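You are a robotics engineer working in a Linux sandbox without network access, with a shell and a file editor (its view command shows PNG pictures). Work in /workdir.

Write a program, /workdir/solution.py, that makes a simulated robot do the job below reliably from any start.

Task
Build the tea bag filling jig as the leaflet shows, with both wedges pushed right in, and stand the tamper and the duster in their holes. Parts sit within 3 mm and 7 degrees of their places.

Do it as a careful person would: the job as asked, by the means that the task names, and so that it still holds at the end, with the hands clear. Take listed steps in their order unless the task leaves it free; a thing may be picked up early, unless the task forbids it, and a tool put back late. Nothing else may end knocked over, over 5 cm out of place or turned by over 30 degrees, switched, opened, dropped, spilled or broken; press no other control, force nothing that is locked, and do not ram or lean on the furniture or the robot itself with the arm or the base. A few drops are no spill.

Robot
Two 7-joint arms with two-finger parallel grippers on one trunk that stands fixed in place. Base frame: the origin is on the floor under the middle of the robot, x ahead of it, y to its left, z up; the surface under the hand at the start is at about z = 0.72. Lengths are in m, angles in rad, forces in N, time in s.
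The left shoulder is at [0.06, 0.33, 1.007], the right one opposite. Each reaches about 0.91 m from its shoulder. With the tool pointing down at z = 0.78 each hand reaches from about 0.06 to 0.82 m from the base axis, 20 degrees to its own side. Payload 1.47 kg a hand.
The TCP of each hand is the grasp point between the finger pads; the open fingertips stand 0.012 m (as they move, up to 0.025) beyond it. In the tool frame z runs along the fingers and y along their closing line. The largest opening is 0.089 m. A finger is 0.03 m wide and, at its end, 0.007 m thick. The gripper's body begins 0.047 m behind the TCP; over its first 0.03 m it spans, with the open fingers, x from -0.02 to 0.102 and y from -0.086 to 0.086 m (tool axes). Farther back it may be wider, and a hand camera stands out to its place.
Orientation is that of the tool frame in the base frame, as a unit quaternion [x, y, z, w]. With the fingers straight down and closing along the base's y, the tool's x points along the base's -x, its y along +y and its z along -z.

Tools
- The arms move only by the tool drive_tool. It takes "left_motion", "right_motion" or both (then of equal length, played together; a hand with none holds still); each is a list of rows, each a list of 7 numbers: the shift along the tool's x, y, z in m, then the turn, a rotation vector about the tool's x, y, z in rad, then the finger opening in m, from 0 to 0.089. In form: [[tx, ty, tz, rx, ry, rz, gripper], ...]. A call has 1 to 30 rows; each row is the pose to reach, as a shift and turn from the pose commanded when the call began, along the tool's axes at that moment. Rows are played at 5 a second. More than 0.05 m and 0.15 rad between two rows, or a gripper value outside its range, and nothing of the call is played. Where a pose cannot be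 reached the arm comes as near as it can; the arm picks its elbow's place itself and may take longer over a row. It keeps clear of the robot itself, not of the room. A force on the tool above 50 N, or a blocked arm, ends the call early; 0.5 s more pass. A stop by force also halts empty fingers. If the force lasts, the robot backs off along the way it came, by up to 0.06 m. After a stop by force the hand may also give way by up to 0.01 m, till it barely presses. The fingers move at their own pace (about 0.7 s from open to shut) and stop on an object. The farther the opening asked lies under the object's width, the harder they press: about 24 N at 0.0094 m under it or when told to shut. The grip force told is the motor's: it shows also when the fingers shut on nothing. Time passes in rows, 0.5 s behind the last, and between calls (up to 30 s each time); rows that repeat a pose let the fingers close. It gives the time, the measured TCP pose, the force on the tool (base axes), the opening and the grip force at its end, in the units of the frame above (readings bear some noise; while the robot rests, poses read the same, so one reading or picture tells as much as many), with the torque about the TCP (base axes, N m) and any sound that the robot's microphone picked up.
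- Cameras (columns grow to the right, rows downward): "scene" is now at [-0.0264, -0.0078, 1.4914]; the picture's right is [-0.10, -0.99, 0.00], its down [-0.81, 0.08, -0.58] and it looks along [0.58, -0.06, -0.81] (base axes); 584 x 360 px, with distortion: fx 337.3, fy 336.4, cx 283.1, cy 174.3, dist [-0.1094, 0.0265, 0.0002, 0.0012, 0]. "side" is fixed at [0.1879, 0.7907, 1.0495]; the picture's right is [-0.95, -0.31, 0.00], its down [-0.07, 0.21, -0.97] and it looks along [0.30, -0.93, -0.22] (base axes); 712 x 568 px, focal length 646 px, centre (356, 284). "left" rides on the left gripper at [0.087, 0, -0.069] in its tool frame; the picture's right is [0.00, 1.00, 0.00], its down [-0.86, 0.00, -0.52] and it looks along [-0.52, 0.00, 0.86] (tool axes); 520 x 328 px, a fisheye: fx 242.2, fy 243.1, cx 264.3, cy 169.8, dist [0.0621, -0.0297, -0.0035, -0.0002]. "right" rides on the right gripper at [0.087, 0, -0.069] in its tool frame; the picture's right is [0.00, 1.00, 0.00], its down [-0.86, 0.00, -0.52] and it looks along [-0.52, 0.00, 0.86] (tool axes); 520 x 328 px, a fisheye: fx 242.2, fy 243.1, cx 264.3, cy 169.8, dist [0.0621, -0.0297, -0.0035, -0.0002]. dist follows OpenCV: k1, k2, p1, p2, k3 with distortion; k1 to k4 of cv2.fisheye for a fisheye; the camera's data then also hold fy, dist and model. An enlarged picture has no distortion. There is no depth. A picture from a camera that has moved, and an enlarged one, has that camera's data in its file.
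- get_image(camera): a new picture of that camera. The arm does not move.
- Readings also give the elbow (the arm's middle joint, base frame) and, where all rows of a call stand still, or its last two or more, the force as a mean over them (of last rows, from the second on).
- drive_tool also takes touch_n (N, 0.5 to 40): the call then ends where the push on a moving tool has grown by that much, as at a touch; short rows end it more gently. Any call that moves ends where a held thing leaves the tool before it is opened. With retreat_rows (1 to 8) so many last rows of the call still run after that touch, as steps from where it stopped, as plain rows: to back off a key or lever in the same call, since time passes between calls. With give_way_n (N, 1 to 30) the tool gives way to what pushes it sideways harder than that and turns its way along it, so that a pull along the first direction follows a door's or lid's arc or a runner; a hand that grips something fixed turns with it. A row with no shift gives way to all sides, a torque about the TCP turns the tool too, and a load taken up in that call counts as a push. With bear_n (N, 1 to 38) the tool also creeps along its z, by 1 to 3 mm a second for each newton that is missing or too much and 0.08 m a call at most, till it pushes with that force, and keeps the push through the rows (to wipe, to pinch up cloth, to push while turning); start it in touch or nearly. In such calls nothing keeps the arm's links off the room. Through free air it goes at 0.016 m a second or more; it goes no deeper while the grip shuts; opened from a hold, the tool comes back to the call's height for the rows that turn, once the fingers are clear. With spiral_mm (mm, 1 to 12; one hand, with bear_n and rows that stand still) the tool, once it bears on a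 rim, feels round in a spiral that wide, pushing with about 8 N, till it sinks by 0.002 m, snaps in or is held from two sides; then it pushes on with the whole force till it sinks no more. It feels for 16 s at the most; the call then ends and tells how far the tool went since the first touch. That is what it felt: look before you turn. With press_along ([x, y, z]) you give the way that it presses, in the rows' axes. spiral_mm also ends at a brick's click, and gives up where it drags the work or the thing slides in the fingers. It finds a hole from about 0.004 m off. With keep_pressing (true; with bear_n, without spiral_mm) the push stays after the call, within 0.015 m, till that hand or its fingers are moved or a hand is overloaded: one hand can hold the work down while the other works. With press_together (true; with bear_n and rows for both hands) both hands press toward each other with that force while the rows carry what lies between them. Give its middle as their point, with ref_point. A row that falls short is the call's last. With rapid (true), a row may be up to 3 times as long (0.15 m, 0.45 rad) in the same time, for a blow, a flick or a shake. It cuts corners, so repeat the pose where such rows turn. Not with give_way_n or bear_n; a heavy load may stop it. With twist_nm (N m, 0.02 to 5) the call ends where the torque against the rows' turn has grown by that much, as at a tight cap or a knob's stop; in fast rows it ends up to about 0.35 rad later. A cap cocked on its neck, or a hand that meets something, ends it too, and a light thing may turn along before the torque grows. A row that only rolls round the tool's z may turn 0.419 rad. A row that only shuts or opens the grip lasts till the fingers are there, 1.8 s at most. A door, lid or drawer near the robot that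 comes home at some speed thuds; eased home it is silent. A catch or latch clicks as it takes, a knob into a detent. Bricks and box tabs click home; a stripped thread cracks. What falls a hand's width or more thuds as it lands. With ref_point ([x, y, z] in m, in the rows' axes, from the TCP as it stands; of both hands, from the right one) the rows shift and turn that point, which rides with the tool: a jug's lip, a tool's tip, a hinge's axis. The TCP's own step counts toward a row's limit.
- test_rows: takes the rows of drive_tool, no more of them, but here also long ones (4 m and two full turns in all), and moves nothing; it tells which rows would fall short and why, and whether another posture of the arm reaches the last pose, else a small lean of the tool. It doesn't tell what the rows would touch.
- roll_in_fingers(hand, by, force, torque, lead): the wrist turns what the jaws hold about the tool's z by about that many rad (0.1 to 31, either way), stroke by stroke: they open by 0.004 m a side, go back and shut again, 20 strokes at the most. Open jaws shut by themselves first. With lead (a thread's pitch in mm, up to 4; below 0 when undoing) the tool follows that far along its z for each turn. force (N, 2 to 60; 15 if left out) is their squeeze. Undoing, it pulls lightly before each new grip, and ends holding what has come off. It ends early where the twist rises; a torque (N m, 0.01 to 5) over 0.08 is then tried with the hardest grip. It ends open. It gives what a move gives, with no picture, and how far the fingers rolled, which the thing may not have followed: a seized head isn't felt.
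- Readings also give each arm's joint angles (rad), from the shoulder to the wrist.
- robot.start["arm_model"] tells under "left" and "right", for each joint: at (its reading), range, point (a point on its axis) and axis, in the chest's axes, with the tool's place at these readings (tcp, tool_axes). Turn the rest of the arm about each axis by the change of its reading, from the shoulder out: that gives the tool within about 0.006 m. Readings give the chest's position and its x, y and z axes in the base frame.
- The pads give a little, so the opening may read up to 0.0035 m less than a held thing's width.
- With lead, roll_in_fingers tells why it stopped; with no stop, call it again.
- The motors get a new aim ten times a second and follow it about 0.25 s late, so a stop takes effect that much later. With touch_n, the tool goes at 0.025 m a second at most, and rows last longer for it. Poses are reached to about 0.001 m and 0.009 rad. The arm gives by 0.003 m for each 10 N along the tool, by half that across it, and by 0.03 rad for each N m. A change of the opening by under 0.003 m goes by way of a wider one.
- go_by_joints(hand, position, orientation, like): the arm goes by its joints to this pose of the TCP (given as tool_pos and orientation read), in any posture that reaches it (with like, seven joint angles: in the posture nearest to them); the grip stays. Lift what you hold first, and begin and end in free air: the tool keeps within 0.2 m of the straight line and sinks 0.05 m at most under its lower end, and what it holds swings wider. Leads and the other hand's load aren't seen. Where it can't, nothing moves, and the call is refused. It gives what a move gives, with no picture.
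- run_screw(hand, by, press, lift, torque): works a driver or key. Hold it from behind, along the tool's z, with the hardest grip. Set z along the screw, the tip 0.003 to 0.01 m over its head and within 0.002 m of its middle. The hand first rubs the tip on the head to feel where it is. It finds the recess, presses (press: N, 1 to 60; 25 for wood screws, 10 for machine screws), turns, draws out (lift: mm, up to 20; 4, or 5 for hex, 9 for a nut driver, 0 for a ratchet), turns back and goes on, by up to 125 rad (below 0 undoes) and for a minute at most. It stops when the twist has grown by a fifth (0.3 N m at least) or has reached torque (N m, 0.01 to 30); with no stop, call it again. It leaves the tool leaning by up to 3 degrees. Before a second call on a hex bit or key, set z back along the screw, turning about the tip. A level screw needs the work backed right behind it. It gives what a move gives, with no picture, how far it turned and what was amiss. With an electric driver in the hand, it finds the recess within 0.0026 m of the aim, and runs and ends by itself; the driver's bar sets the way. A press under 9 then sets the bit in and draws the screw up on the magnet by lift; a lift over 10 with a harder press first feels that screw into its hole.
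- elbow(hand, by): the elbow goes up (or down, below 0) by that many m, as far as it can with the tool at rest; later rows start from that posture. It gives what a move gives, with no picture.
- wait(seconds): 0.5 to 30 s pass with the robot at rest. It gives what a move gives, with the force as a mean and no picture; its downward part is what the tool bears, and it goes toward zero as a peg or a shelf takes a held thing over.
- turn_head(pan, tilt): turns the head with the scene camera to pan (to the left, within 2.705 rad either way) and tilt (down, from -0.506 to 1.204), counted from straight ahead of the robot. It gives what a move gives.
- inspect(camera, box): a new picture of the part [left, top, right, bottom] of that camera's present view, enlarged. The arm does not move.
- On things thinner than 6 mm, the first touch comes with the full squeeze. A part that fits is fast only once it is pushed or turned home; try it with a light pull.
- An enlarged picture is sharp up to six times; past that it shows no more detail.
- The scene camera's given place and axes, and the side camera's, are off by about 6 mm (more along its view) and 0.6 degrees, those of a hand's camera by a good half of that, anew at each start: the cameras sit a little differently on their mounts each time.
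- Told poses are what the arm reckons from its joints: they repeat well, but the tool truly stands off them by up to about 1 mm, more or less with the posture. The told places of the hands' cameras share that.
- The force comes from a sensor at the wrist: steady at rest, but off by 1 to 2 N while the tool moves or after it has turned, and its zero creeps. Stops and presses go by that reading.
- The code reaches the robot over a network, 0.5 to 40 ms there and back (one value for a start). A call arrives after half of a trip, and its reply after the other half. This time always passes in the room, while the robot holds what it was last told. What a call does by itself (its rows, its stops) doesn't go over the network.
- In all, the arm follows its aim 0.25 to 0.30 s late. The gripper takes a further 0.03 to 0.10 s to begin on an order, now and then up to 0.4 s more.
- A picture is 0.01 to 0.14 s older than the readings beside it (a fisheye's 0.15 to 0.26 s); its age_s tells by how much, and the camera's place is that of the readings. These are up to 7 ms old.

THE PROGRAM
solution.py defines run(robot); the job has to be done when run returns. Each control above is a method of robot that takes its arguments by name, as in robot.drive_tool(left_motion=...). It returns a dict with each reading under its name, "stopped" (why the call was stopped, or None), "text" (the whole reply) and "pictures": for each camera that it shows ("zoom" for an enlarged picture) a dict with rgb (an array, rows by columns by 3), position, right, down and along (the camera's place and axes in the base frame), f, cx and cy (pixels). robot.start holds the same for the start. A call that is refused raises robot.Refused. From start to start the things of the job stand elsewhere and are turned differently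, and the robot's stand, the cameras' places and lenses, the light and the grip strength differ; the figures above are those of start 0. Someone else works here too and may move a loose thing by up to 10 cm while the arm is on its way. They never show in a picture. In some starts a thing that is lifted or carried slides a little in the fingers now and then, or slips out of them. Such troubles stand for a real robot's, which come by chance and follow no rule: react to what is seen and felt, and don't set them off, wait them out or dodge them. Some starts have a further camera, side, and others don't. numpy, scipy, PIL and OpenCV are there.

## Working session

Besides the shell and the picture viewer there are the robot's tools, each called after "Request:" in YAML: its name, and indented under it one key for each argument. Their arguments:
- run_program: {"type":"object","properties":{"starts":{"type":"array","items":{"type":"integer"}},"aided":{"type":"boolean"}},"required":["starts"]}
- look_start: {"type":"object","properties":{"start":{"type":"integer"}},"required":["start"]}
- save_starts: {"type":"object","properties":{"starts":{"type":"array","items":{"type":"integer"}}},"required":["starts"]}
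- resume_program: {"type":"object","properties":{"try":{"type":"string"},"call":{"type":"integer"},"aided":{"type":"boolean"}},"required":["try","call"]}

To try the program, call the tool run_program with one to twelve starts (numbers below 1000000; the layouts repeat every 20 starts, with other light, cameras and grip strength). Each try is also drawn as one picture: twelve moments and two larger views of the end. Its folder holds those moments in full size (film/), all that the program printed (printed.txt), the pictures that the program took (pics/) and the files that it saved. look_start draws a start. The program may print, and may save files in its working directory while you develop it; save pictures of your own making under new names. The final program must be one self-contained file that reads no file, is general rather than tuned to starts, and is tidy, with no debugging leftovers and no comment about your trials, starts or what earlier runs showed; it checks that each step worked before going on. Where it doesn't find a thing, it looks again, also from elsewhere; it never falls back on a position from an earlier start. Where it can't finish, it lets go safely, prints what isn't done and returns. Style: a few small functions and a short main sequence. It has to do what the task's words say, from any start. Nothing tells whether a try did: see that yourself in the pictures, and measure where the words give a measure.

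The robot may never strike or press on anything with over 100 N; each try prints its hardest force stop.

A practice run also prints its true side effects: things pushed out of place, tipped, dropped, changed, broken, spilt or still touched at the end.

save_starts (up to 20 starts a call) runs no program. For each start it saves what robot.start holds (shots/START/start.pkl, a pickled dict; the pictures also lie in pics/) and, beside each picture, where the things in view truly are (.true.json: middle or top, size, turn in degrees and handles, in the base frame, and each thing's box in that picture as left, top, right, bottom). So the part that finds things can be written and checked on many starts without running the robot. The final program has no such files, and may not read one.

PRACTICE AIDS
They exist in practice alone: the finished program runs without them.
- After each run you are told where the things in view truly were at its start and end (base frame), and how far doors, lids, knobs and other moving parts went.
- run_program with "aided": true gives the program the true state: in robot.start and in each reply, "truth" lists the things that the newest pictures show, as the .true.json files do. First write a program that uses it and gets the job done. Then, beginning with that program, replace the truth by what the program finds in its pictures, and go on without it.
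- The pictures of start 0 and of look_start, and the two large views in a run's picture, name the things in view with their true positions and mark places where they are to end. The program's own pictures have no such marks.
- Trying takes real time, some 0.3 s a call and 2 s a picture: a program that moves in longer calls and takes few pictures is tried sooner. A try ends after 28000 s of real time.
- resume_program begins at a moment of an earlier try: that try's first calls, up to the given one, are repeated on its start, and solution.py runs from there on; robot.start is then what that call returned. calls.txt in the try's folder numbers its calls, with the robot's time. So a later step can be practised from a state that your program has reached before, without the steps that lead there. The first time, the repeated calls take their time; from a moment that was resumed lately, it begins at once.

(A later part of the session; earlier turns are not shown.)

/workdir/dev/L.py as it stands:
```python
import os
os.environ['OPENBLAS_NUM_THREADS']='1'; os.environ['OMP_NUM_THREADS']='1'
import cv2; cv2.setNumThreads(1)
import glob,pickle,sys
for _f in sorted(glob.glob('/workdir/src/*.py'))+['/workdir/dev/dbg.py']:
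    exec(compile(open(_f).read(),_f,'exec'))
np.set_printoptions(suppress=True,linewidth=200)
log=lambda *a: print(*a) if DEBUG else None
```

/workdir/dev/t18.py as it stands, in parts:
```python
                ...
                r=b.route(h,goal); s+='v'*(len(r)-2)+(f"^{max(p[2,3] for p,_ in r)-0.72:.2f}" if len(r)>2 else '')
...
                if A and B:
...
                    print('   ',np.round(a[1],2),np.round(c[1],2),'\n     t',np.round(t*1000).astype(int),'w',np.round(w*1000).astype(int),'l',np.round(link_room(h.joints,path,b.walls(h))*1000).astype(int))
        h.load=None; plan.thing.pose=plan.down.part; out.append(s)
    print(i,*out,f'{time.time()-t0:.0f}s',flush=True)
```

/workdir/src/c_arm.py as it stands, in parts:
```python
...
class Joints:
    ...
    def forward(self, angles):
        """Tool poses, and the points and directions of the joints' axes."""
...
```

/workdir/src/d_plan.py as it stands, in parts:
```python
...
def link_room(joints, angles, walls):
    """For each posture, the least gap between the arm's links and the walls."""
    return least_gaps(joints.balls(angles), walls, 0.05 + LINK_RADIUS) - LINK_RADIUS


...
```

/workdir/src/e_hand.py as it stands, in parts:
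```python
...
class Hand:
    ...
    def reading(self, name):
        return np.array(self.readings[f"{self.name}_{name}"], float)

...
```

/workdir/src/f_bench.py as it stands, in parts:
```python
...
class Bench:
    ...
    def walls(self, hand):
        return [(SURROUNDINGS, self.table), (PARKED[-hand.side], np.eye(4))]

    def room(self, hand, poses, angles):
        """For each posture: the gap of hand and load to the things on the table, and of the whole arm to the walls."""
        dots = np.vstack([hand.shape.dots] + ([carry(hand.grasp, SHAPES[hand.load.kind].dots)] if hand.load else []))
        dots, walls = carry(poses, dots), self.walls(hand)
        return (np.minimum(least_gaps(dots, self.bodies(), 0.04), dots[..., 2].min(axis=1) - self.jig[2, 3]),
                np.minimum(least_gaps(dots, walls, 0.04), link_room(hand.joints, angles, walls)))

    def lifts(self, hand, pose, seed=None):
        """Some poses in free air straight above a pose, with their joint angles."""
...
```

```bash
cd /workdir; python - <<'E'
s=open('dev/t18.py').read()
s=s.replace("            except Trouble: s+='NOROUTE'","""            except Trouble: s+='NOROUTE'; r=[0]*3
            if len(r)>2 and os.environ.get('WHY'):
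                A,B=b.lifts(h,h.aim,h.reading('joint angles')),b.lifts(h,goal); print(s,'lifts',len(A),len(B),np.round(h.aim[:3,3],2),np.round(goal[:3,3],2))
                if A and B:
                  for a,c in ((A[0],B[0]),(A[-1],B[-1])):
                    path=np.linspace(a[1],c[1],11); P=h.joints.forward(path)[0]; t,w=b.room(h,P,path)
                    print('   ',np.round(a[1],2),np.round(c[1],2),'\\n     t',np.round(t*1000).astype(int),'w',np.round(w*1000).astype(int),'l',np.round(link_room(h.joints,path,b.walls(h))*1000).astype(int))""")
open('dev/t18.py','w').write(s)
E
(WHY=1 python dev/t18.py 5 6 > /tmp/a.txt 2>&1 & WHY=1 python dev/t18.py 19 9 > /tmp/b.txt 2>&1; wait); cat /tmp/a.txt /tmp/b.txt | grep -v "^[0-9]" | tr -s ' '
```

```text
fuL0.4NOROUTE lifts 4 0 [0.66 0.13 0.8 ] [ 0.66 -0.08 0.94]
hoR2.2v^0.52 lifts 4 1 [ 0.51 -0.41 0.78] [0.66 0.07 0.83]
 [-0.12 0.18 0. 2.2 -0.21 0.85 -0.98] [0.55 0.99 0. 0.8 0.16 1.26 2.08] 
 t [30 -4 1 22 40 40 13 15 18 22 25] w [24 29 38 40 40 40 40 34 7 11 26] l [24 29 38 49 50 50 50 46 48 49 50]
 [-0.1 0.01 0. 2.04 -0.17 1.17 -1.04] [0.55 0.99 0. 0.8 0.16 1.26 2.08] 
 t [40 40 40 40 40 40 40 40 40 38 25] w [30 32 38 40 40 40 40 35 16 16 26] l [30 32 38 48 50 50 50 50 50 50 50]
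upR0.9v^0.32 lifts 4 1 [ 0.59 -0.39 0.83] [0.66 0.13 0.88]
 [-0.04 0.54 0. 1.55 -0.15 1.37 -0.39] [ 0.71 0.89 0. 0.89 -0.25 1.1 -2.34] 
 t [27 21 23 28 12 -2 11 4 8 15 25] w [27 40 40 40 40 40 39 22 37 40 40] l [27 42 50 50 50 50 50 50 50 50 50]
 [-0.04 0.47 0. 1.31 -0.15 1.68 -0.43] [ 0.71 0.89 0. 0.89 -0.25 1.1 -2.34] 
 t [40 40 40 40 15 2 31 34 30 27 25] w [29 40 40 40 40 40 40 28 40 40 40] l [29 43 50 50 50 50 50 50 50 50 50]
fuL0.1v^0.33 lifts 4 1 [0.66 0.27 0.8 ] [0.66 0.02 0.94]
 [ 0.09 0.56 0. 1.57 0. 1.01 -2.22] [ 0.48 0.84 0. 0.85 0. 1.46 -0.57] 
 t [34 40 35 25 5 -3 4 16 25 34 30] w [26 14 4 -2 -5 -5 -2 2 9 19 33] l [50 46 47 50 50 50 50 50 50 50 50]
 [ 0.09 0.47 0. 1.36 0. 1.31 -2.22] [ 0.48 0.84 0. 0.85 0. 1.46 -0.57] 
 t [40 40 40 40 40 39 36 33 40 40 30] w [40 39 31 27 25 23 20 19 21 23 33] l [50 50 50 50 50 50 50 50 50 50 50]
fuL0.4NOROUTE lifts 4 0 [0.65 0.3 0.8 ] [ 0.66 -0.08 0.94]
baR1.8v^0.62 lifts 4 2 [ 0.58 -0.17 0.74] [ 0.71 -0.17 0.9 ]
 [ 0.3 0.47 0. 1.91 -0. 0.76 1.84] [ 0.25 0.78 0. 1.05 -0. 1.32 -1.32] 
 t [35 7 -6 12 24 36 40 40 25 31 40] w [ 40 40 40 28 7 -31 -47 -45 -21 16 22] l [50 50 50 50 50 50 50 50 50 50 50]
 [ 0.3 0.3 0. 1.78 -0. 1.06 1.84] [ 0.25 0.78 0. 0.92 -0. 1.44 -1.32] 
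 t [40 40 40 40 40 40 40 40 40 40 40] w [ 40 40 40 40 19 -30 -36 -35 -13 23 26] l [50 50 50 50 50 50 50 50 50 50 50]
weR2.3v^0.22 lifts 2 3 [0.51 0.21 0.75] [ 0.71 -0.36 0.88]
 [ 0.87 1.09 0. 0.88 -0. 1.17 -1.44] [-0.04 0.68 0. 1.21 -0. 1.25 -1.61] 
 t [ 30 -13 -2 40 -2 -4 9 22 35 28 40] w [30 40 40 40 40 40 38 28 40 40 40] l [30 50 50 50 50 50 50 50 50 50 50]
 [ 0.87 1.05 0. 0.83 -0. 1.25 -1.44] [-0.04 0.69 0. 0.97 -0. 1.49 -1.61] 
 t [30 23 40 40 29 35 40 40 40 40 40] w [30 40 40 40 40 40 40 35 40 40 40] l [30 50 50 50 50 50 50 50 50 50 50]
fuL0.9v^0.29 lifts 4 1 [0.72 0.23 0.8 ] [ 0.71 -0.07 0.94]
 [ 0.22 0.67 0. 1.53 -0.42 0.79 -1.87] [0.5 0.93 0. 0.79 0.2 1.13 2.54] 
 t [29 21 33 40 40 40 37 23 18 10 29] w [ 33 15 8 13 -7 -10 -6 14 21 27 40] l [50 50 50 50 50 50 50 50 50 50 50]
 [ 0.24 0.55 0. 1.39 -0.34 1.04 -1.98] [0.5 0.93 0. 0.79 0.2 1.13 2.54] 
 t [40 40 40 40 40 40 40 40 32 22 29] w [40 29 29 30 23 21 23 32 29 32 40] l [50 50 50 50 50 50 50 50 50 50 50]
```

```bash
cd /workdir; ls; ls src dev; wc -l src/*.py; cat dev/build.sh
```

```text
data
dev
pics
runs
shots
solution.py
src
src_old1
start0
v
dev:
L.py
build.sh
dbg.py
geo.py
lg.sh
m1.py
m2.py
m3.py
m4.py
mkdata.py
mkres.py
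mont.py
mv.py
ov.py
t1.py
t10.py
t11.py
t12.py
t13.py
t14.py
t15.py
t16.py
t17.py
t18.py
t2.py
t3.py
t4.py
t5.py
t5b.py
t6.py
t7.py
t8.py
t9.py
tu_holder.py
x_cal.py
x_exp.py
x_run.py
x_state.py
x_survey.py
x_tmp.py

src:
a_shapes.py
b_vision.py
c_arm.py
d_plan.py
e_hand.py
f_bench.py
g_survey.py
h_find.py
i_plan.py
j_work.py
k_main.py
  242 src/a_shapes.py
  219 src/b_vision.py
   65 src/c_arm.py
  212 src/d_plan.py
   80 src/e_hand.py
  138 src/f_bench.py
   86 src/g_survey.py
  120 src/h_find.py
   98 src/i_plan.py
  182 src/j_work.py
   64 src/k_main.py
 1506 total
#!/bin/bash
cd /workdir; cat src/*.py > solution.py
for f in "$@"; do cat dev/$f.py >> solution.py; done
python -c "import ast;ast.parse(open('solution.py').read())"; wc -l solution.py
```

```bash
cd /workdir; cat src/a_shapes.py src/b_vision.py
```

```text
"""Build the tea bag filling jig.

The parts are found by matching their shapes to enlarged pictures.  Each is gripped where the hand
has room both at the part and at its seat, lined up with the seat in one picture of the hand's own
camera, set in by touch, and looked at again before the next one is fetched.
"""
from dataclasses import dataclass, replace
from functools import cached_property, lru_cache
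from itertools import product

import cv2
import numpy as np
from scipy.optimize import least_squares
from scipy.spatial import ConvexHull
from scipy.spatial.transform import Rotation

MM = 0.001
DEG = np.pi / 180
X, Y, Z = np.eye(3)


class Trouble(Exception):
    """A step did not work."""


def attempt(step, *arguments):
    """Run a step and tell whether it worked."""
    try:
        step(*arguments)
    except Trouble as trouble:
        print(f"Setback: {trouble}.")
        log("SETBACK", trouble)  #dev
        return False
    return True


# ---------------------------------------------------------------- poses (4 x 4 matrices)

def frame(shift=(0, 0, 0), turn=(0, 0, 0)):
    pose = np.eye(4)
    pose[:3, :3], pose[:3, 3] = Rotation.from_rotvec(turn).as_matrix(), shift
    return pose


def inverse(pose):
    return np.linalg.inv(pose)


def carry(pose, points):
    """Points moved by a pose, or by each of a list of poses."""
    if pose.ndim == 3:
        return points @ pose[:, :3, :3].transpose(0, 2, 1) + pose[:, None, :3, 3]
    return points @ pose[:3, :3].T + pose[:3, 3]


def shifted(pose, shift):
    return frame(shift) @ pose


def turn_of(pose):
    return Rotation.from_matrix(pose[..., :3, :3]).as_rotvec()


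def unit(vectors):
    return vectors / (np.linalg.norm(vectors, axis=-1, keepdims=True) + 1e-12)


# ---------------------------------------------------------------- shapes (sizes in mm)

def oblong(length, width, z, x=0, y=0, radius=0):
    """Corners of a level rectangle, rounded by the radius."""
    angles = np.linspace(0, np.pi / 2, 4 if radius else 1)
    return np.array([[x + sx * (length / 2 - radius) + radius * np.cos(a + k * np.pi / 2),
                      y + sy * (width / 2 - radius) + radius * np.sin(a + k * np.pi / 2), z]
                     for k, (sx, sy) in enumerate([(1, 1), (-1, 1), (-1, -1), (1, -1)]) for a in angles])


def oval(length, width, z, x=0, y=0):
    a = np.arange(32) * np.pi / 16
    return np.c_[x + 0.5015 * length * np.cos(a), y + 0.5015 * width * np.sin(a), np.full(32, z)]


def block(xs, ys, zs):
    return np.array([[x, y, z] for x in xs for y in ys for z in zs], float)


def lathed(*profile):
    return np.vstack([oval(diameter, diameter, z) for diameter, z in profile])


def eased(length, width, height, radius, ease, x=0):
    """A box with rounded corners whose top and bottom edges are eased."""
    levels = [(0, ease), (0.3 * ease, 0.3 * ease), (ease, 0)]
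    levels += [(height - z, inset) for z, inset in levels]
    return np.vstack([oblong(length - 2 * i, width - 2 * i, z, x, 0, max(radius - i, 0.01)) for z, i in levels])


class Shape:
    """Convex pieces, with points along their edges and along marks (rims of holes) on their faces."""

    def __init__(self, pieces, marks=(), step=2.0):
        self.pieces, self.marks = pieces, marks
        hulls = [ConvexHull(piece * MM) for piece in pieces]
        self.solids = [np.unique(hull.equations.round(7), axis=0) for hull in hulls]
        self.facets = np.vstack([hull.points[hull.simplices] for hull in hulls])
        self.corners = np.vstack([hull.points[hull.vertices] for hull in hulls])
        rows = []
        for hull, solid in zip(hulls, self.solids):
            edges = self.sample(self.hull_edges(hull), step * MM)
            others = [other for other in self.solids if other is not solid]
            rows.append(edges[np.all([outside(o, edges[:, :3]) > 5e-5 for o in others] + [edges[:, 12] > 0], axis=0)])
        for rim, normal in marks:
            rows.append(self.sample([(a, b, normal, normal) for a, b in zip(rim * MM, np.roll(rim * MM, 1, 0))],
                                    step * MM))
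        rows = np.vstack(rows)
        self.points, self.tangents, self.left, self.right = np.split(rows[:, :12], 4, axis=1)
        self.lengths = rows[:, 12]
        bend = np.sum(self.left * self.right, axis=1)
        self.sharp = (bend < 0.4) | (bend > 0.99999)
        self.skin = np.vstack([self.corners, self.points])
        self.skin = self.skin[np.unique((self.skin / (1.5 * step * MM)).round(), axis=0, return_index=True)[1]]
        self.low, self.high = self.corners.min(0), self.corners.max(0)
        self.middle, self.radius = (self.low + self.high) / 2, np.linalg.norm(self.high - self.low) / 2

    @staticmethod
    def hull_edges(hull):
        normals = hull.equations[:, :3]
        return [(*hull.points[np.delete(hull.simplices[i], k)], normals[i], normals[j])
                for i, around in enumerate(hull.neighbors) for k, j in enumerate(around)
                if j > i and normals[i] @ normals[j] < 0.9999]

    @staticmethod
    def sample(edges, step):
        rows = []
        for a, b, left, right in edges:
            length = np.linalg.norm(b - a)
            count = max(1, round(length / step))
            rows += [[*(a + (b - a) * (k + 0.5) / count), *((b - a) / length), *left, *right, length / count]
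                     for k in range(count) if length > 0.2 * MM]
        return np.array(rows)

    def shown(self, eyes, index=slice(None)):
        """Which edge points form an outline or a crease for each eye (given in the shape's frame)."""
        left, right = (eyes @ side[index].T > np.sum(self.points[index] * side[index], axis=1)
                       for side in (self.left, self.right))
        return (left != right) | (left & self.sharp[index])

    def hides(self, points, eye, share=1.0):
        """For which points the shape lies within this share of the way to the eye."""
        hidden = np.zeros(len(points), bool)
        rays = eye - points
        for solid in self.solids:
            start, slope = points @ solid[:, :3].T + solid[:, 3] + 0.1 * MM, rays @ solid[:, :3].T + 1e-12
            enter = np.where(slope < 0, -start / slope, 0).max(axis=1)
            leave = np.where(slope > 0, -start / slope, 1).min(axis=1)
            hidden |= np.maximum(enter, 0) < np.minimum(leave, share)
        return hidden

    def gaps(self, points, limit):
        """How far each point lies from the shape, up to the limit; below 0 inside it."""
        gaps, margin = np.full(points.shape[:-1], float(limit)), max(limit, 0)
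        near = np.all((points > self.low - margin) & (points < self.high + margin), axis=-1)
        if near.any():
            gaps[near] = np.minimum(limit, np.min([outside(solid, points[near]) for solid in self.solids], axis=0))
        return gaps

    @cached_property
    def dots(self):
        """Points about a centimetre apart all over the surface."""
        shares = np.array([(i, j, 16 - i - j) for i in range(17) for j in range(17 - i)]) / 16
        dots = np.vstack([self.corners, *(shares @ self.facets)])
        return dots[np.unique((dots / 0.012).round(), axis=0, return_index=True)[1]]


def joined(bodies):
    """Several shapes, each with its pose, as one shape."""
    pieces, marks = [], []
    for shape, pose in bodies:
        pieces += [carry(pose, piece * MM) / MM for piece in shape.pieces]
        marks += [(carry(pose, rim * MM) / MM, pose[:3, :3] @ normal) for rim, normal in shape.marks]
    return Shape(pieces, marks)


def outside(solid, points):
    return (points @ solid[:, :3].T + solid[:, 3]).max(axis=1)


ROW_X, TOOL_X = 20, -35                      # rows of seats across the base, from its middle
POCKETS_Y, POSTS_Y, TOOLS_Y = (-93, -31, 31, 93), (-140, 140), {"tamper": 50, "duster": -50}
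BASE_TOP, FLOOR, SHOULDER, BAR_THICK, COLLAR = 24, 8, 95, 12, 43

SHAPES = {
    "base": Shape([block((-55, 55), (-162, 162), (0, BASE_TOP))],
                  [(oblong(35.4, 51.4, BASE_TOP, ROW_X, y), Z) for y in POCKETS_Y]
                  + [(oblong(41.2, 15.2, BASE_TOP, ROW_X, y), Z) for y in POSTS_Y]
                  + [(oval(d, d, BASE_TOP, TOOL_X, y), Z) for d, y in zip((15.6, 19.6), TOOLS_Y.values())], step=3),
    "holder": Shape([eased(50, 34, 50.2, 5, 0.8), np.vstack([oval(41.2, 26.7, z) for z in (40, 73.8)])],
                    [(oval(39.4, 24.9, 73.8), Z), (oblong(43, 29, 50.2, radius=2), Z)]),
    "upright": Shape([block((-7, 7), (-20, 20), (0, SHOULDER)),
                      np.vstack([block((-7, 7), (-13, 13), (SHOULDER, 125)), block((-7, 7), (-11, 11), (127,))])],
                     [(oblong(10.4, 11.6, side * 7, 112.2)[:, ::-1], side * X) for side in (-1, 1)]),
    "bar": Shape([block((-175, 175), (-27, 27), (0, BAR_THICK))],
                 [(rim, side * Z) for z, side in ((BAR_THICK, 1), (0, -1)) for rim in
                  [oval(17.6, 17.6, z, y) for y in POCKETS_Y] + [oblong(15.2, 27.2, z, y) for y in POSTS_Y]], step=3),
    "wedge": Shape([eased(18, 18, 18, 1, 1, 10.5),
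                    np.vstack([block((-12.5, 2), (-5, 5), (0, 9.5)), block((-19.5,), (-3, 3), (0, 6))])], step=1),
    "funnel": Shape([lathed((13, 0), (16, 2), (16, COLLAR)), lathed((26, COLLAR), (26, 45)),
                     lathed((26, 45), (52, 63), (52, 75))], [(oval(49, 49, 75), Z)]),
    "tamper": Shape([lathed((11, 0), (14, 2), (14, 70)), lathed((14, 70), (22, 76), (22, 90), (14, 95))]),
    "funnel rack": Shape([block((-62.5, 62.5), (-62.5, 62.5), (0, 30))],
                         [(oval(17.2, 17.2, 30, x, y), Z) for x in (-42, 42) for y in (-42, 42)], step=3),
    "tool rack": Shape([block((-29, 29), (-108, 108), (0, 24))],
                       [(oblong(41.2, 15.2, 24, 0, y), Z) for y in (85, 30)]
                       + [(oval(d, d, 24, 0, y), Z) for d, y in ((15.6, -25), (19.6, -80))], step=3),
    "duster": Shape([lathed((15, 0), (18, 2), (18, 58), (17.4, 70)), lathed((16, 70), (21, 91), (14, 97))],
                    [(oval(18, 18, 58)[k:k + 2], unit(oval(18, 18, 0)[k])) for k in range(31)]),
}


def fingertip(gap):
    """How far the fingertips stand beyond the TCP at this opening."""
    return np.interp(gap, np.array([0, 15, 30, 40, 55, 70, 89]) * MM, np.array([24.3, 25, 25, 24, 21.7, 18.3, 12]) * MM)


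@lru_cache(None)
def hand_shape(gap_mm):
    """The gripper with its camera and the wrist behind it, in the tool frame."""
    half, tip = gap_mm / 2, fingertip(gap_mm * MM) / MM
    knuckle_y, knuckle_z = (np.interp(gap_mm, [0, 30, 55, 89], v) for v in ([52, 66, 76, 87], [-40, -47, -55, -70]))
    finger = [block((-16, 16), (half, half + 6.6), (tip - 41, tip)),
              block((-9, 9), (half + 6, half + 13.3), (tip - 41, tip - 9)),
              np.vstack([block((-14, 14), (half + 2, half + 16), (tip - 41,)),
                         block((-14, 14), (half / 2 + 5, half + 22), (tip - 68,))]),
              np.vstack([block((-8, 8), (half + 16,), (tip - 42,)), block((-8, 8), (45,), (knuckle_z - 26,)),
                         block((-8, 8), (knuckle_y,), (knuckle_z - 4, knuckle_z + 4))])]
    body = [np.vstack([block((-22, 22), (-51, 51), (-47,)), block((-36, 36), (-52, 52), (-125,)),
                       oval(80, 90, -160)]),
            lathed((84, -160), (84, -215)), block((-59, -30), (-20, 20), (-120, -81)),
            np.vstack([block((x,), (-14, 14), (z,)) for x, z in ((73, -77), (95, -65), (107, -87), (85, -99))]),
            np.vstack([block((30,), (-6, 6), (-130, -116)), block((82,), (-6, 6), (-97, -83))])]
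    return Shape(finger + [piece * (1, -1, 1) for piece in finger] + body, step=3)


# ---------------------------------------------------------------- matching shapes to pictures

class View:
    """An enlarged (undistorted) picture, its camera's pose, and a mask of where the robot is not in the way."""

    def __init__(self, picture, mount):
        self.told = np.eye(4)
        self.told[:3] = np.column_stack([picture[key] for key in ("right", "down", "along", "position")])
        self.told[:3, :3] = Rotation.from_matrix(self.told[:3, :3]).as_matrix()
        self.pose = self.told @ mount
        self.f, self.centre = picture["f"], np.array([picture["cx"], picture["cy"]]) - 0.5
        self.rgb = picture["rgb"].astype(np.float32)
        self.smooth = cv2.GaussianBlur(self.rgb, (0, 0), 0.8)
        self.size = np.array(self.rgb.shape[1::-1])
        tints = np.log((self.smooth[::4, ::4, 0] + 6) / (self.smooth[::4, ::4, 2] + 6))
        self.cast = np.clip(np.percentile(tints, 30), -0.25, 0.25)
        self.free, self.fields = np.ones(self.size[::-1], bool), {}

    def mask(self, hands, balls):
        """Leave out what the hands' shapes and the balls round the arms' links hide."""
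        cells = np.stack(np.meshgrid(*(np.arange(2, n, 4) for n in self.size)), axis=-1)
        rays = unit(np.c_[cells.reshape(-1, 2) - self.centre, np.full(cells.size // 2, self.f)]) @ self.told[:3, :3].T
        eye = self.told[:3, 3]
        along = np.maximum(rays @ (balls - eye).T, 0)
        hidden = np.any(np.sum((balls - eye) ** 2, axis=1) - along ** 2 < LINK_RADIUS ** 2, axis=1)
        for shape, pose in hands:
            hidden |= shape.hides(carry(inverse(pose), eye + 1.5 * rays), carry(inverse(pose), eye), 0.99)
        hidden = cv2.dilate(hidden.reshape(cells.shape[:2]).astype(np.uint8), np.ones((3, 3)))
        self.free = cv2.resize(hidden, self.size.tolist(), interpolation=cv2.INTER_NEAREST) == 0
        return self

    def project(self, points):
        local = (points - self.pose[:3, 3]) @ self.pose[:3, :3]
        return self.f * local[..., :2] / np.maximum(local[..., 2:], 0.01) + self.centre

    def inside(self, pixels, border=3):
        kept = np.clip(pixels, border, self.size - 1 - border)
        return np.all(kept == pixels, axis=-1) & self.free[kept[..., 1].astype(int), kept[..., 0].astype(int)]

    def scale(self, point):
        """Pixels per metre at the point."""
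        return self.f / max((point - self.pose[:3, 3]) @ self.pose[:3, 2], 0.05)

    def field(self, blur):
        """The direction of the picture's edges as a doubled angle, about 1 long on a clear edge."""
        if blur not in self.fields:
            image = cv2.GaussianBlur(np.sqrt(self.rgb), (0, 0), max(0.9, 0.6 * blur))
            gx, gy = (cv2.Sobel(image, cv2.CV_32F, *order, scale=1 / 8) for order in ((1, 0), (0, 1)))
            xx, yy, xy = (cv2.GaussianBlur(a.sum(axis=2), (0, 0), 0.7 * blur) for a in (gx * gx, gy * gy, gx * gy))
            faint = (0.13 / max(1.0, 0.6 * blur)) ** 2
            self.fields[blur] = np.dstack([xx - yy, 2 * xy]) / (xx + yy + faint)[..., None]
        return self.fields[blur]

    def visible(self, shape, pose, blockers=()):
        """Indices of the shape's edge points that this view shows."""
        eye = carry(inverse(pose), self.pose[:3, 3])
        index = np.flatnonzero(shape.shown(eye))
        index = index[self.inside(self.project(carry(pose, shape.points[index])))]
        for other, place in [(shape, pose), *blockers]:
            into = inverse(place) @ pose
            index = index[~other.hides(carry(into, shape.points[index]), carry(into, eye))]
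        return index

    def trace(self, points, tangents):
        """Pixels of edge points, the edges' normals there, and how far they are foreshortened."""
        pixels = self.project(points)
        along = self.project(points + tangents * MM) - pixels
        return pixels, unit(along[..., ::-1] * (1, -1)), np.linalg.norm(along, axis=-1)


def lookup(image, pixels):
    flat = pixels.reshape(-1, 2).astype(np.float32)
    grid = np.resize(flat, (len(flat) // 1000 + 1, 1000, 2))
    values = cv2.remap(image, grid, None, cv2.INTER_LINEAR, borderMode=cv2.BORDER_REPLICATE)
    return values.reshape(grid.shape[0] * 1000, -1)[:len(flat)].reshape(*pixels.shape[:-1], -1)


def agreement(view, points, tangents, blur):
    """How well the picture's edges run along the given ones, and the weight of each point."""
    pixels, normals, stretch = view.trace(points, tangents)
    field = lookup(view.field(blur), pixels)
    nx, ny = normals[..., 0], normals[..., 1]
    return field[..., 0] * (nx * nx - ny * ny) + field[..., 1] * 2 * nx * ny, stretch * view.inside(pixels)


def scores(shape, poses, views, slack, thin=1):
    """For many poses at once: how well the shape's edges match the views, within about the slack."""
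    total, seen = np.zeros(len(poses)), np.zeros(len(poses))
    middles = carry(poses, shape.middle[None])[:, 0]
    chosen = np.arange(0, len(shape.points), thin * max(1, int(slack / MM / 1.5)))
    for view in views:
        pixels, scale = view.project(middles), view.scale(middles.mean(axis=0))
        near = np.flatnonzero(np.all(np.abs(pixels - view.size / 2) < view.size / 2 + shape.radius * scale, axis=1))
        for batch in np.array_split(near, len(near) // 1000 + 1) if len(near) else ():
            turns, places = poses[batch, :3, :3], poses[batch, :3, 3]
            which, index = np.nonzero(shape.shown(np.einsum("nij,ni->nj", turns, view.pose[:3, 3] - places), chosen))
            points, tangents = (np.einsum("nij,nj->ni", turns[which], a[chosen[index]])
                                for a in (shape.points, shape.tangents))
            match, weight = agreement(view, points + places[which], tangents, max(1, round(0.6 * slack * scale)))
            weight = weight * shape.lengths[chosen[index]]
            count, inside, length, fitting = (np.bincount(which, w, len(batch)) + 1e-12
                                              for w in (None, weight > 0, weight, weight * match))
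            total[batch] += inside / count * fitting / length * (inside > 0.5)
            seen[batch] += inside / count
    return total / np.maximum(seen, 0.8)


def shortlist(shape, poses, views, slack):
    """The more promising poses, with their scores."""
    if len(poses) > 1500:
        poses = poses[np.argsort(-scores(shape, poses, views, slack, thin=5))[:1500]]
    return poses, scores(shape, poses, views, slack) if len(poses) else np.zeros(0)


def warmth(views, points):
    """How much redder than blue the points look in each view, against the view's palest parts; nan if unseen."""
    found = []
    for view in views:
        pixels = view.project(points)
        colour = lookup(view.smooth, pixels) + 6
        found.append(np.where(view.inside(pixels), np.log(colour[..., 0] / colour[..., 2]) - view.cast, np.nan))
    return np.array(found)


def edge_offsets(view, pixels, normals, reach):
    """How far along each normal the nearest clear edge lies (pixels), and how clear it is."""
    steps = np.arange(-np.ceil(2 * reach) - 3, np.ceil(2 * reach) + 4) / 2
    line = pixels[:, None] + steps[:, None] * normals[:, None]
    along = (normals[:, ::-1] * (1, -1))[:, None]
    profile = sum(lookup(view.smooth, line + k * along) for k in (-1.2, 0, 1.2)) / 3
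    slope = np.linalg.norm(profile[:, 2:] - profile[:, :-2], axis=2) / np.sqrt(profile[:, 1:-1].mean(axis=2) + 10)
    before, middle, after = slope[:, :-2], slope[:, 1:-1], slope[:, 2:]
    clear = np.where((middle >= before) & (middle > after), middle ** 2 / (middle ** 2 + 0.5 ** 2), 0)
    best = np.argmax(clear * middle ** 0.3 * np.exp(-(steps[2:-2] / reach) ** 2), axis=1)
    before, middle, after, clear = (a[np.arange(len(best)), best] for a in (before, middle, after, clear))
    fraction = np.clip((before - after) / (2 * np.minimum(before - 2 * middle + after, -1e-9)), -0.5, 0.5)
    return steps[2:-2][best] + fraction / 2, clear


@dataclass
class Match:
    pose: np.ndarray
    quality: float          # share of the visible edges that the pictures bear out
    seen: float             # share of the outline that is in view


def spread_of(shifts, turns):
    """A spread from three shifts in mm and three turns in degrees."""
    return np.r_[np.array(shifts) * MM, np.array(turns) * DEG]


def fit(shape, guess, views, spread, blockers=(), reach=3 * MM, axes=None, prior=None):
    """Draw a pose onto the edges of the views.

    spread gives how far the shape may lie from the prior (the guess, if there is none): three shifts
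    and three turns, along and about the given axes (by default the base frame's, at the shape's origin).
    """
    prior = guess if prior is None else prior
    axes = frame(prior[:3, 3]) if axes is None else axes
    local = inverse(axes) @ prior

    def posed(change):
        return axes @ frame(change[:3], change[3:]) @ local

    first = inverse(axes) @ guess @ inverse(local)
    change, stiffness = np.r_[first[:3, 3], turn_of(first)], np.diag(1 / np.square(spread))
    for round_, width in enumerate(reach * np.array([1, 0.8, 0.6, 0.45, 0.3, 0.2, 0.12, 0.1, 0.1])):
        pose, nudged = posed(change), [posed(change + 1e-5 * e) for e in np.eye(6)]
        if round_ % 4 == 0:
            indices = [view.visible(shape, pose, blockers) for view in views]
        normal, pull, found, length = stiffness.copy(), -stiffness @ change, 0.0, 1e-9
        for view, index in zip(views, indices):
            if len(index) < 5:
                continue
            points = carry(pose, shape.points[index])
            pixels, normals, stretch = view.trace(points, shape.tangents[index] @ pose[:3, :3].T)
            window = max(1.5, width * view.scale(points.mean(axis=0)))
            offsets, clear = edge_offsets(view, pixels, normals, window)
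            slopes = np.column_stack([np.sum((view.project(carry(p, shape.points[index])) - pixels) * normals, axis=1)
                                      for p in nudged]) / 1e-5
            span = stretch * shape.lengths[index] / MM
            weight = span * clear / (1 + (2.5 * offsets / window) ** 2) ** 2 / 8
            normal += slopes.T * weight @ slopes
            pull += slopes.T @ (weight * offsets)
            found += np.sum(span * np.minimum(1, 2 * clear) * (np.abs(offsets) < 0.75 * window))
            length += span.sum()
        change = change + np.linalg.solve(normal, pull)
    pose = posed(change)
    seen = [shape.lengths[index].sum() / shape.lengths[shape.shown(carry(inverse(pose), view.pose[:3, 3]))].sum()
            for view, index in zip(views, indices)]
    return Match(pose, found / length, max(seen))


def grid_round(pose, axes, spread, radius, most):
    """At most so many poses that cover twice the spread round a pose (the first of them), and their spacing."""
    for step in 1.5 * MM * 1.15 ** np.arange(40):
        steps = step * np.repeat((1, 1 / radius), 3)
        counts = (2 * np.array(spread) / steps).astype(int)
        if np.prod(2 * counts + 1) <= most:
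            break
    grid = steps * list(product(*(sorted(range(-count, count + 1), key=abs) for count in counts)))
    changes = np.tile(np.eye(4), (len(grid), 1, 1))
    changes[:, :3, :3], changes[:, :3, 3] = Rotation.from_rotvec(grid[:, 3:]).as_matrix(), grid[:, :3]
    return axes @ changes @ inverse(axes) @ pose, step


def search(shape, guess, views, spread, blockers=(), axes=None, most=1500):
    """Like fit, but it also starts from the most promising poses round the guess, and takes the best."""
    axes = frame(carry(guess, shape.middle)) if axes is None else axes
    poses, step = grid_round(guess, axes, spread, shape.radius, most)
    box = block(*np.c_[shape.low, shape.high])
    marks, boxes, matches, index = scores(shape, poses, views, step), carry(poses, box), [], 0
    while len(matches) < 5 and marks[index] > -1:
        matches.append(fit(shape, poses[index], views, spread, blockers, max(2 * MM, 1.3 * step), axes, guess))
        for pose in (poses[index], matches[-1].pose):
            marks[np.abs(boxes - carry(pose, box)).max(axis=(1, 2)) < 0.9 * step] = -1
        index = marks.argmax()
    return max(matches, key=lambda match: match.quality + 0.02 * (match is matches[0]))
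```

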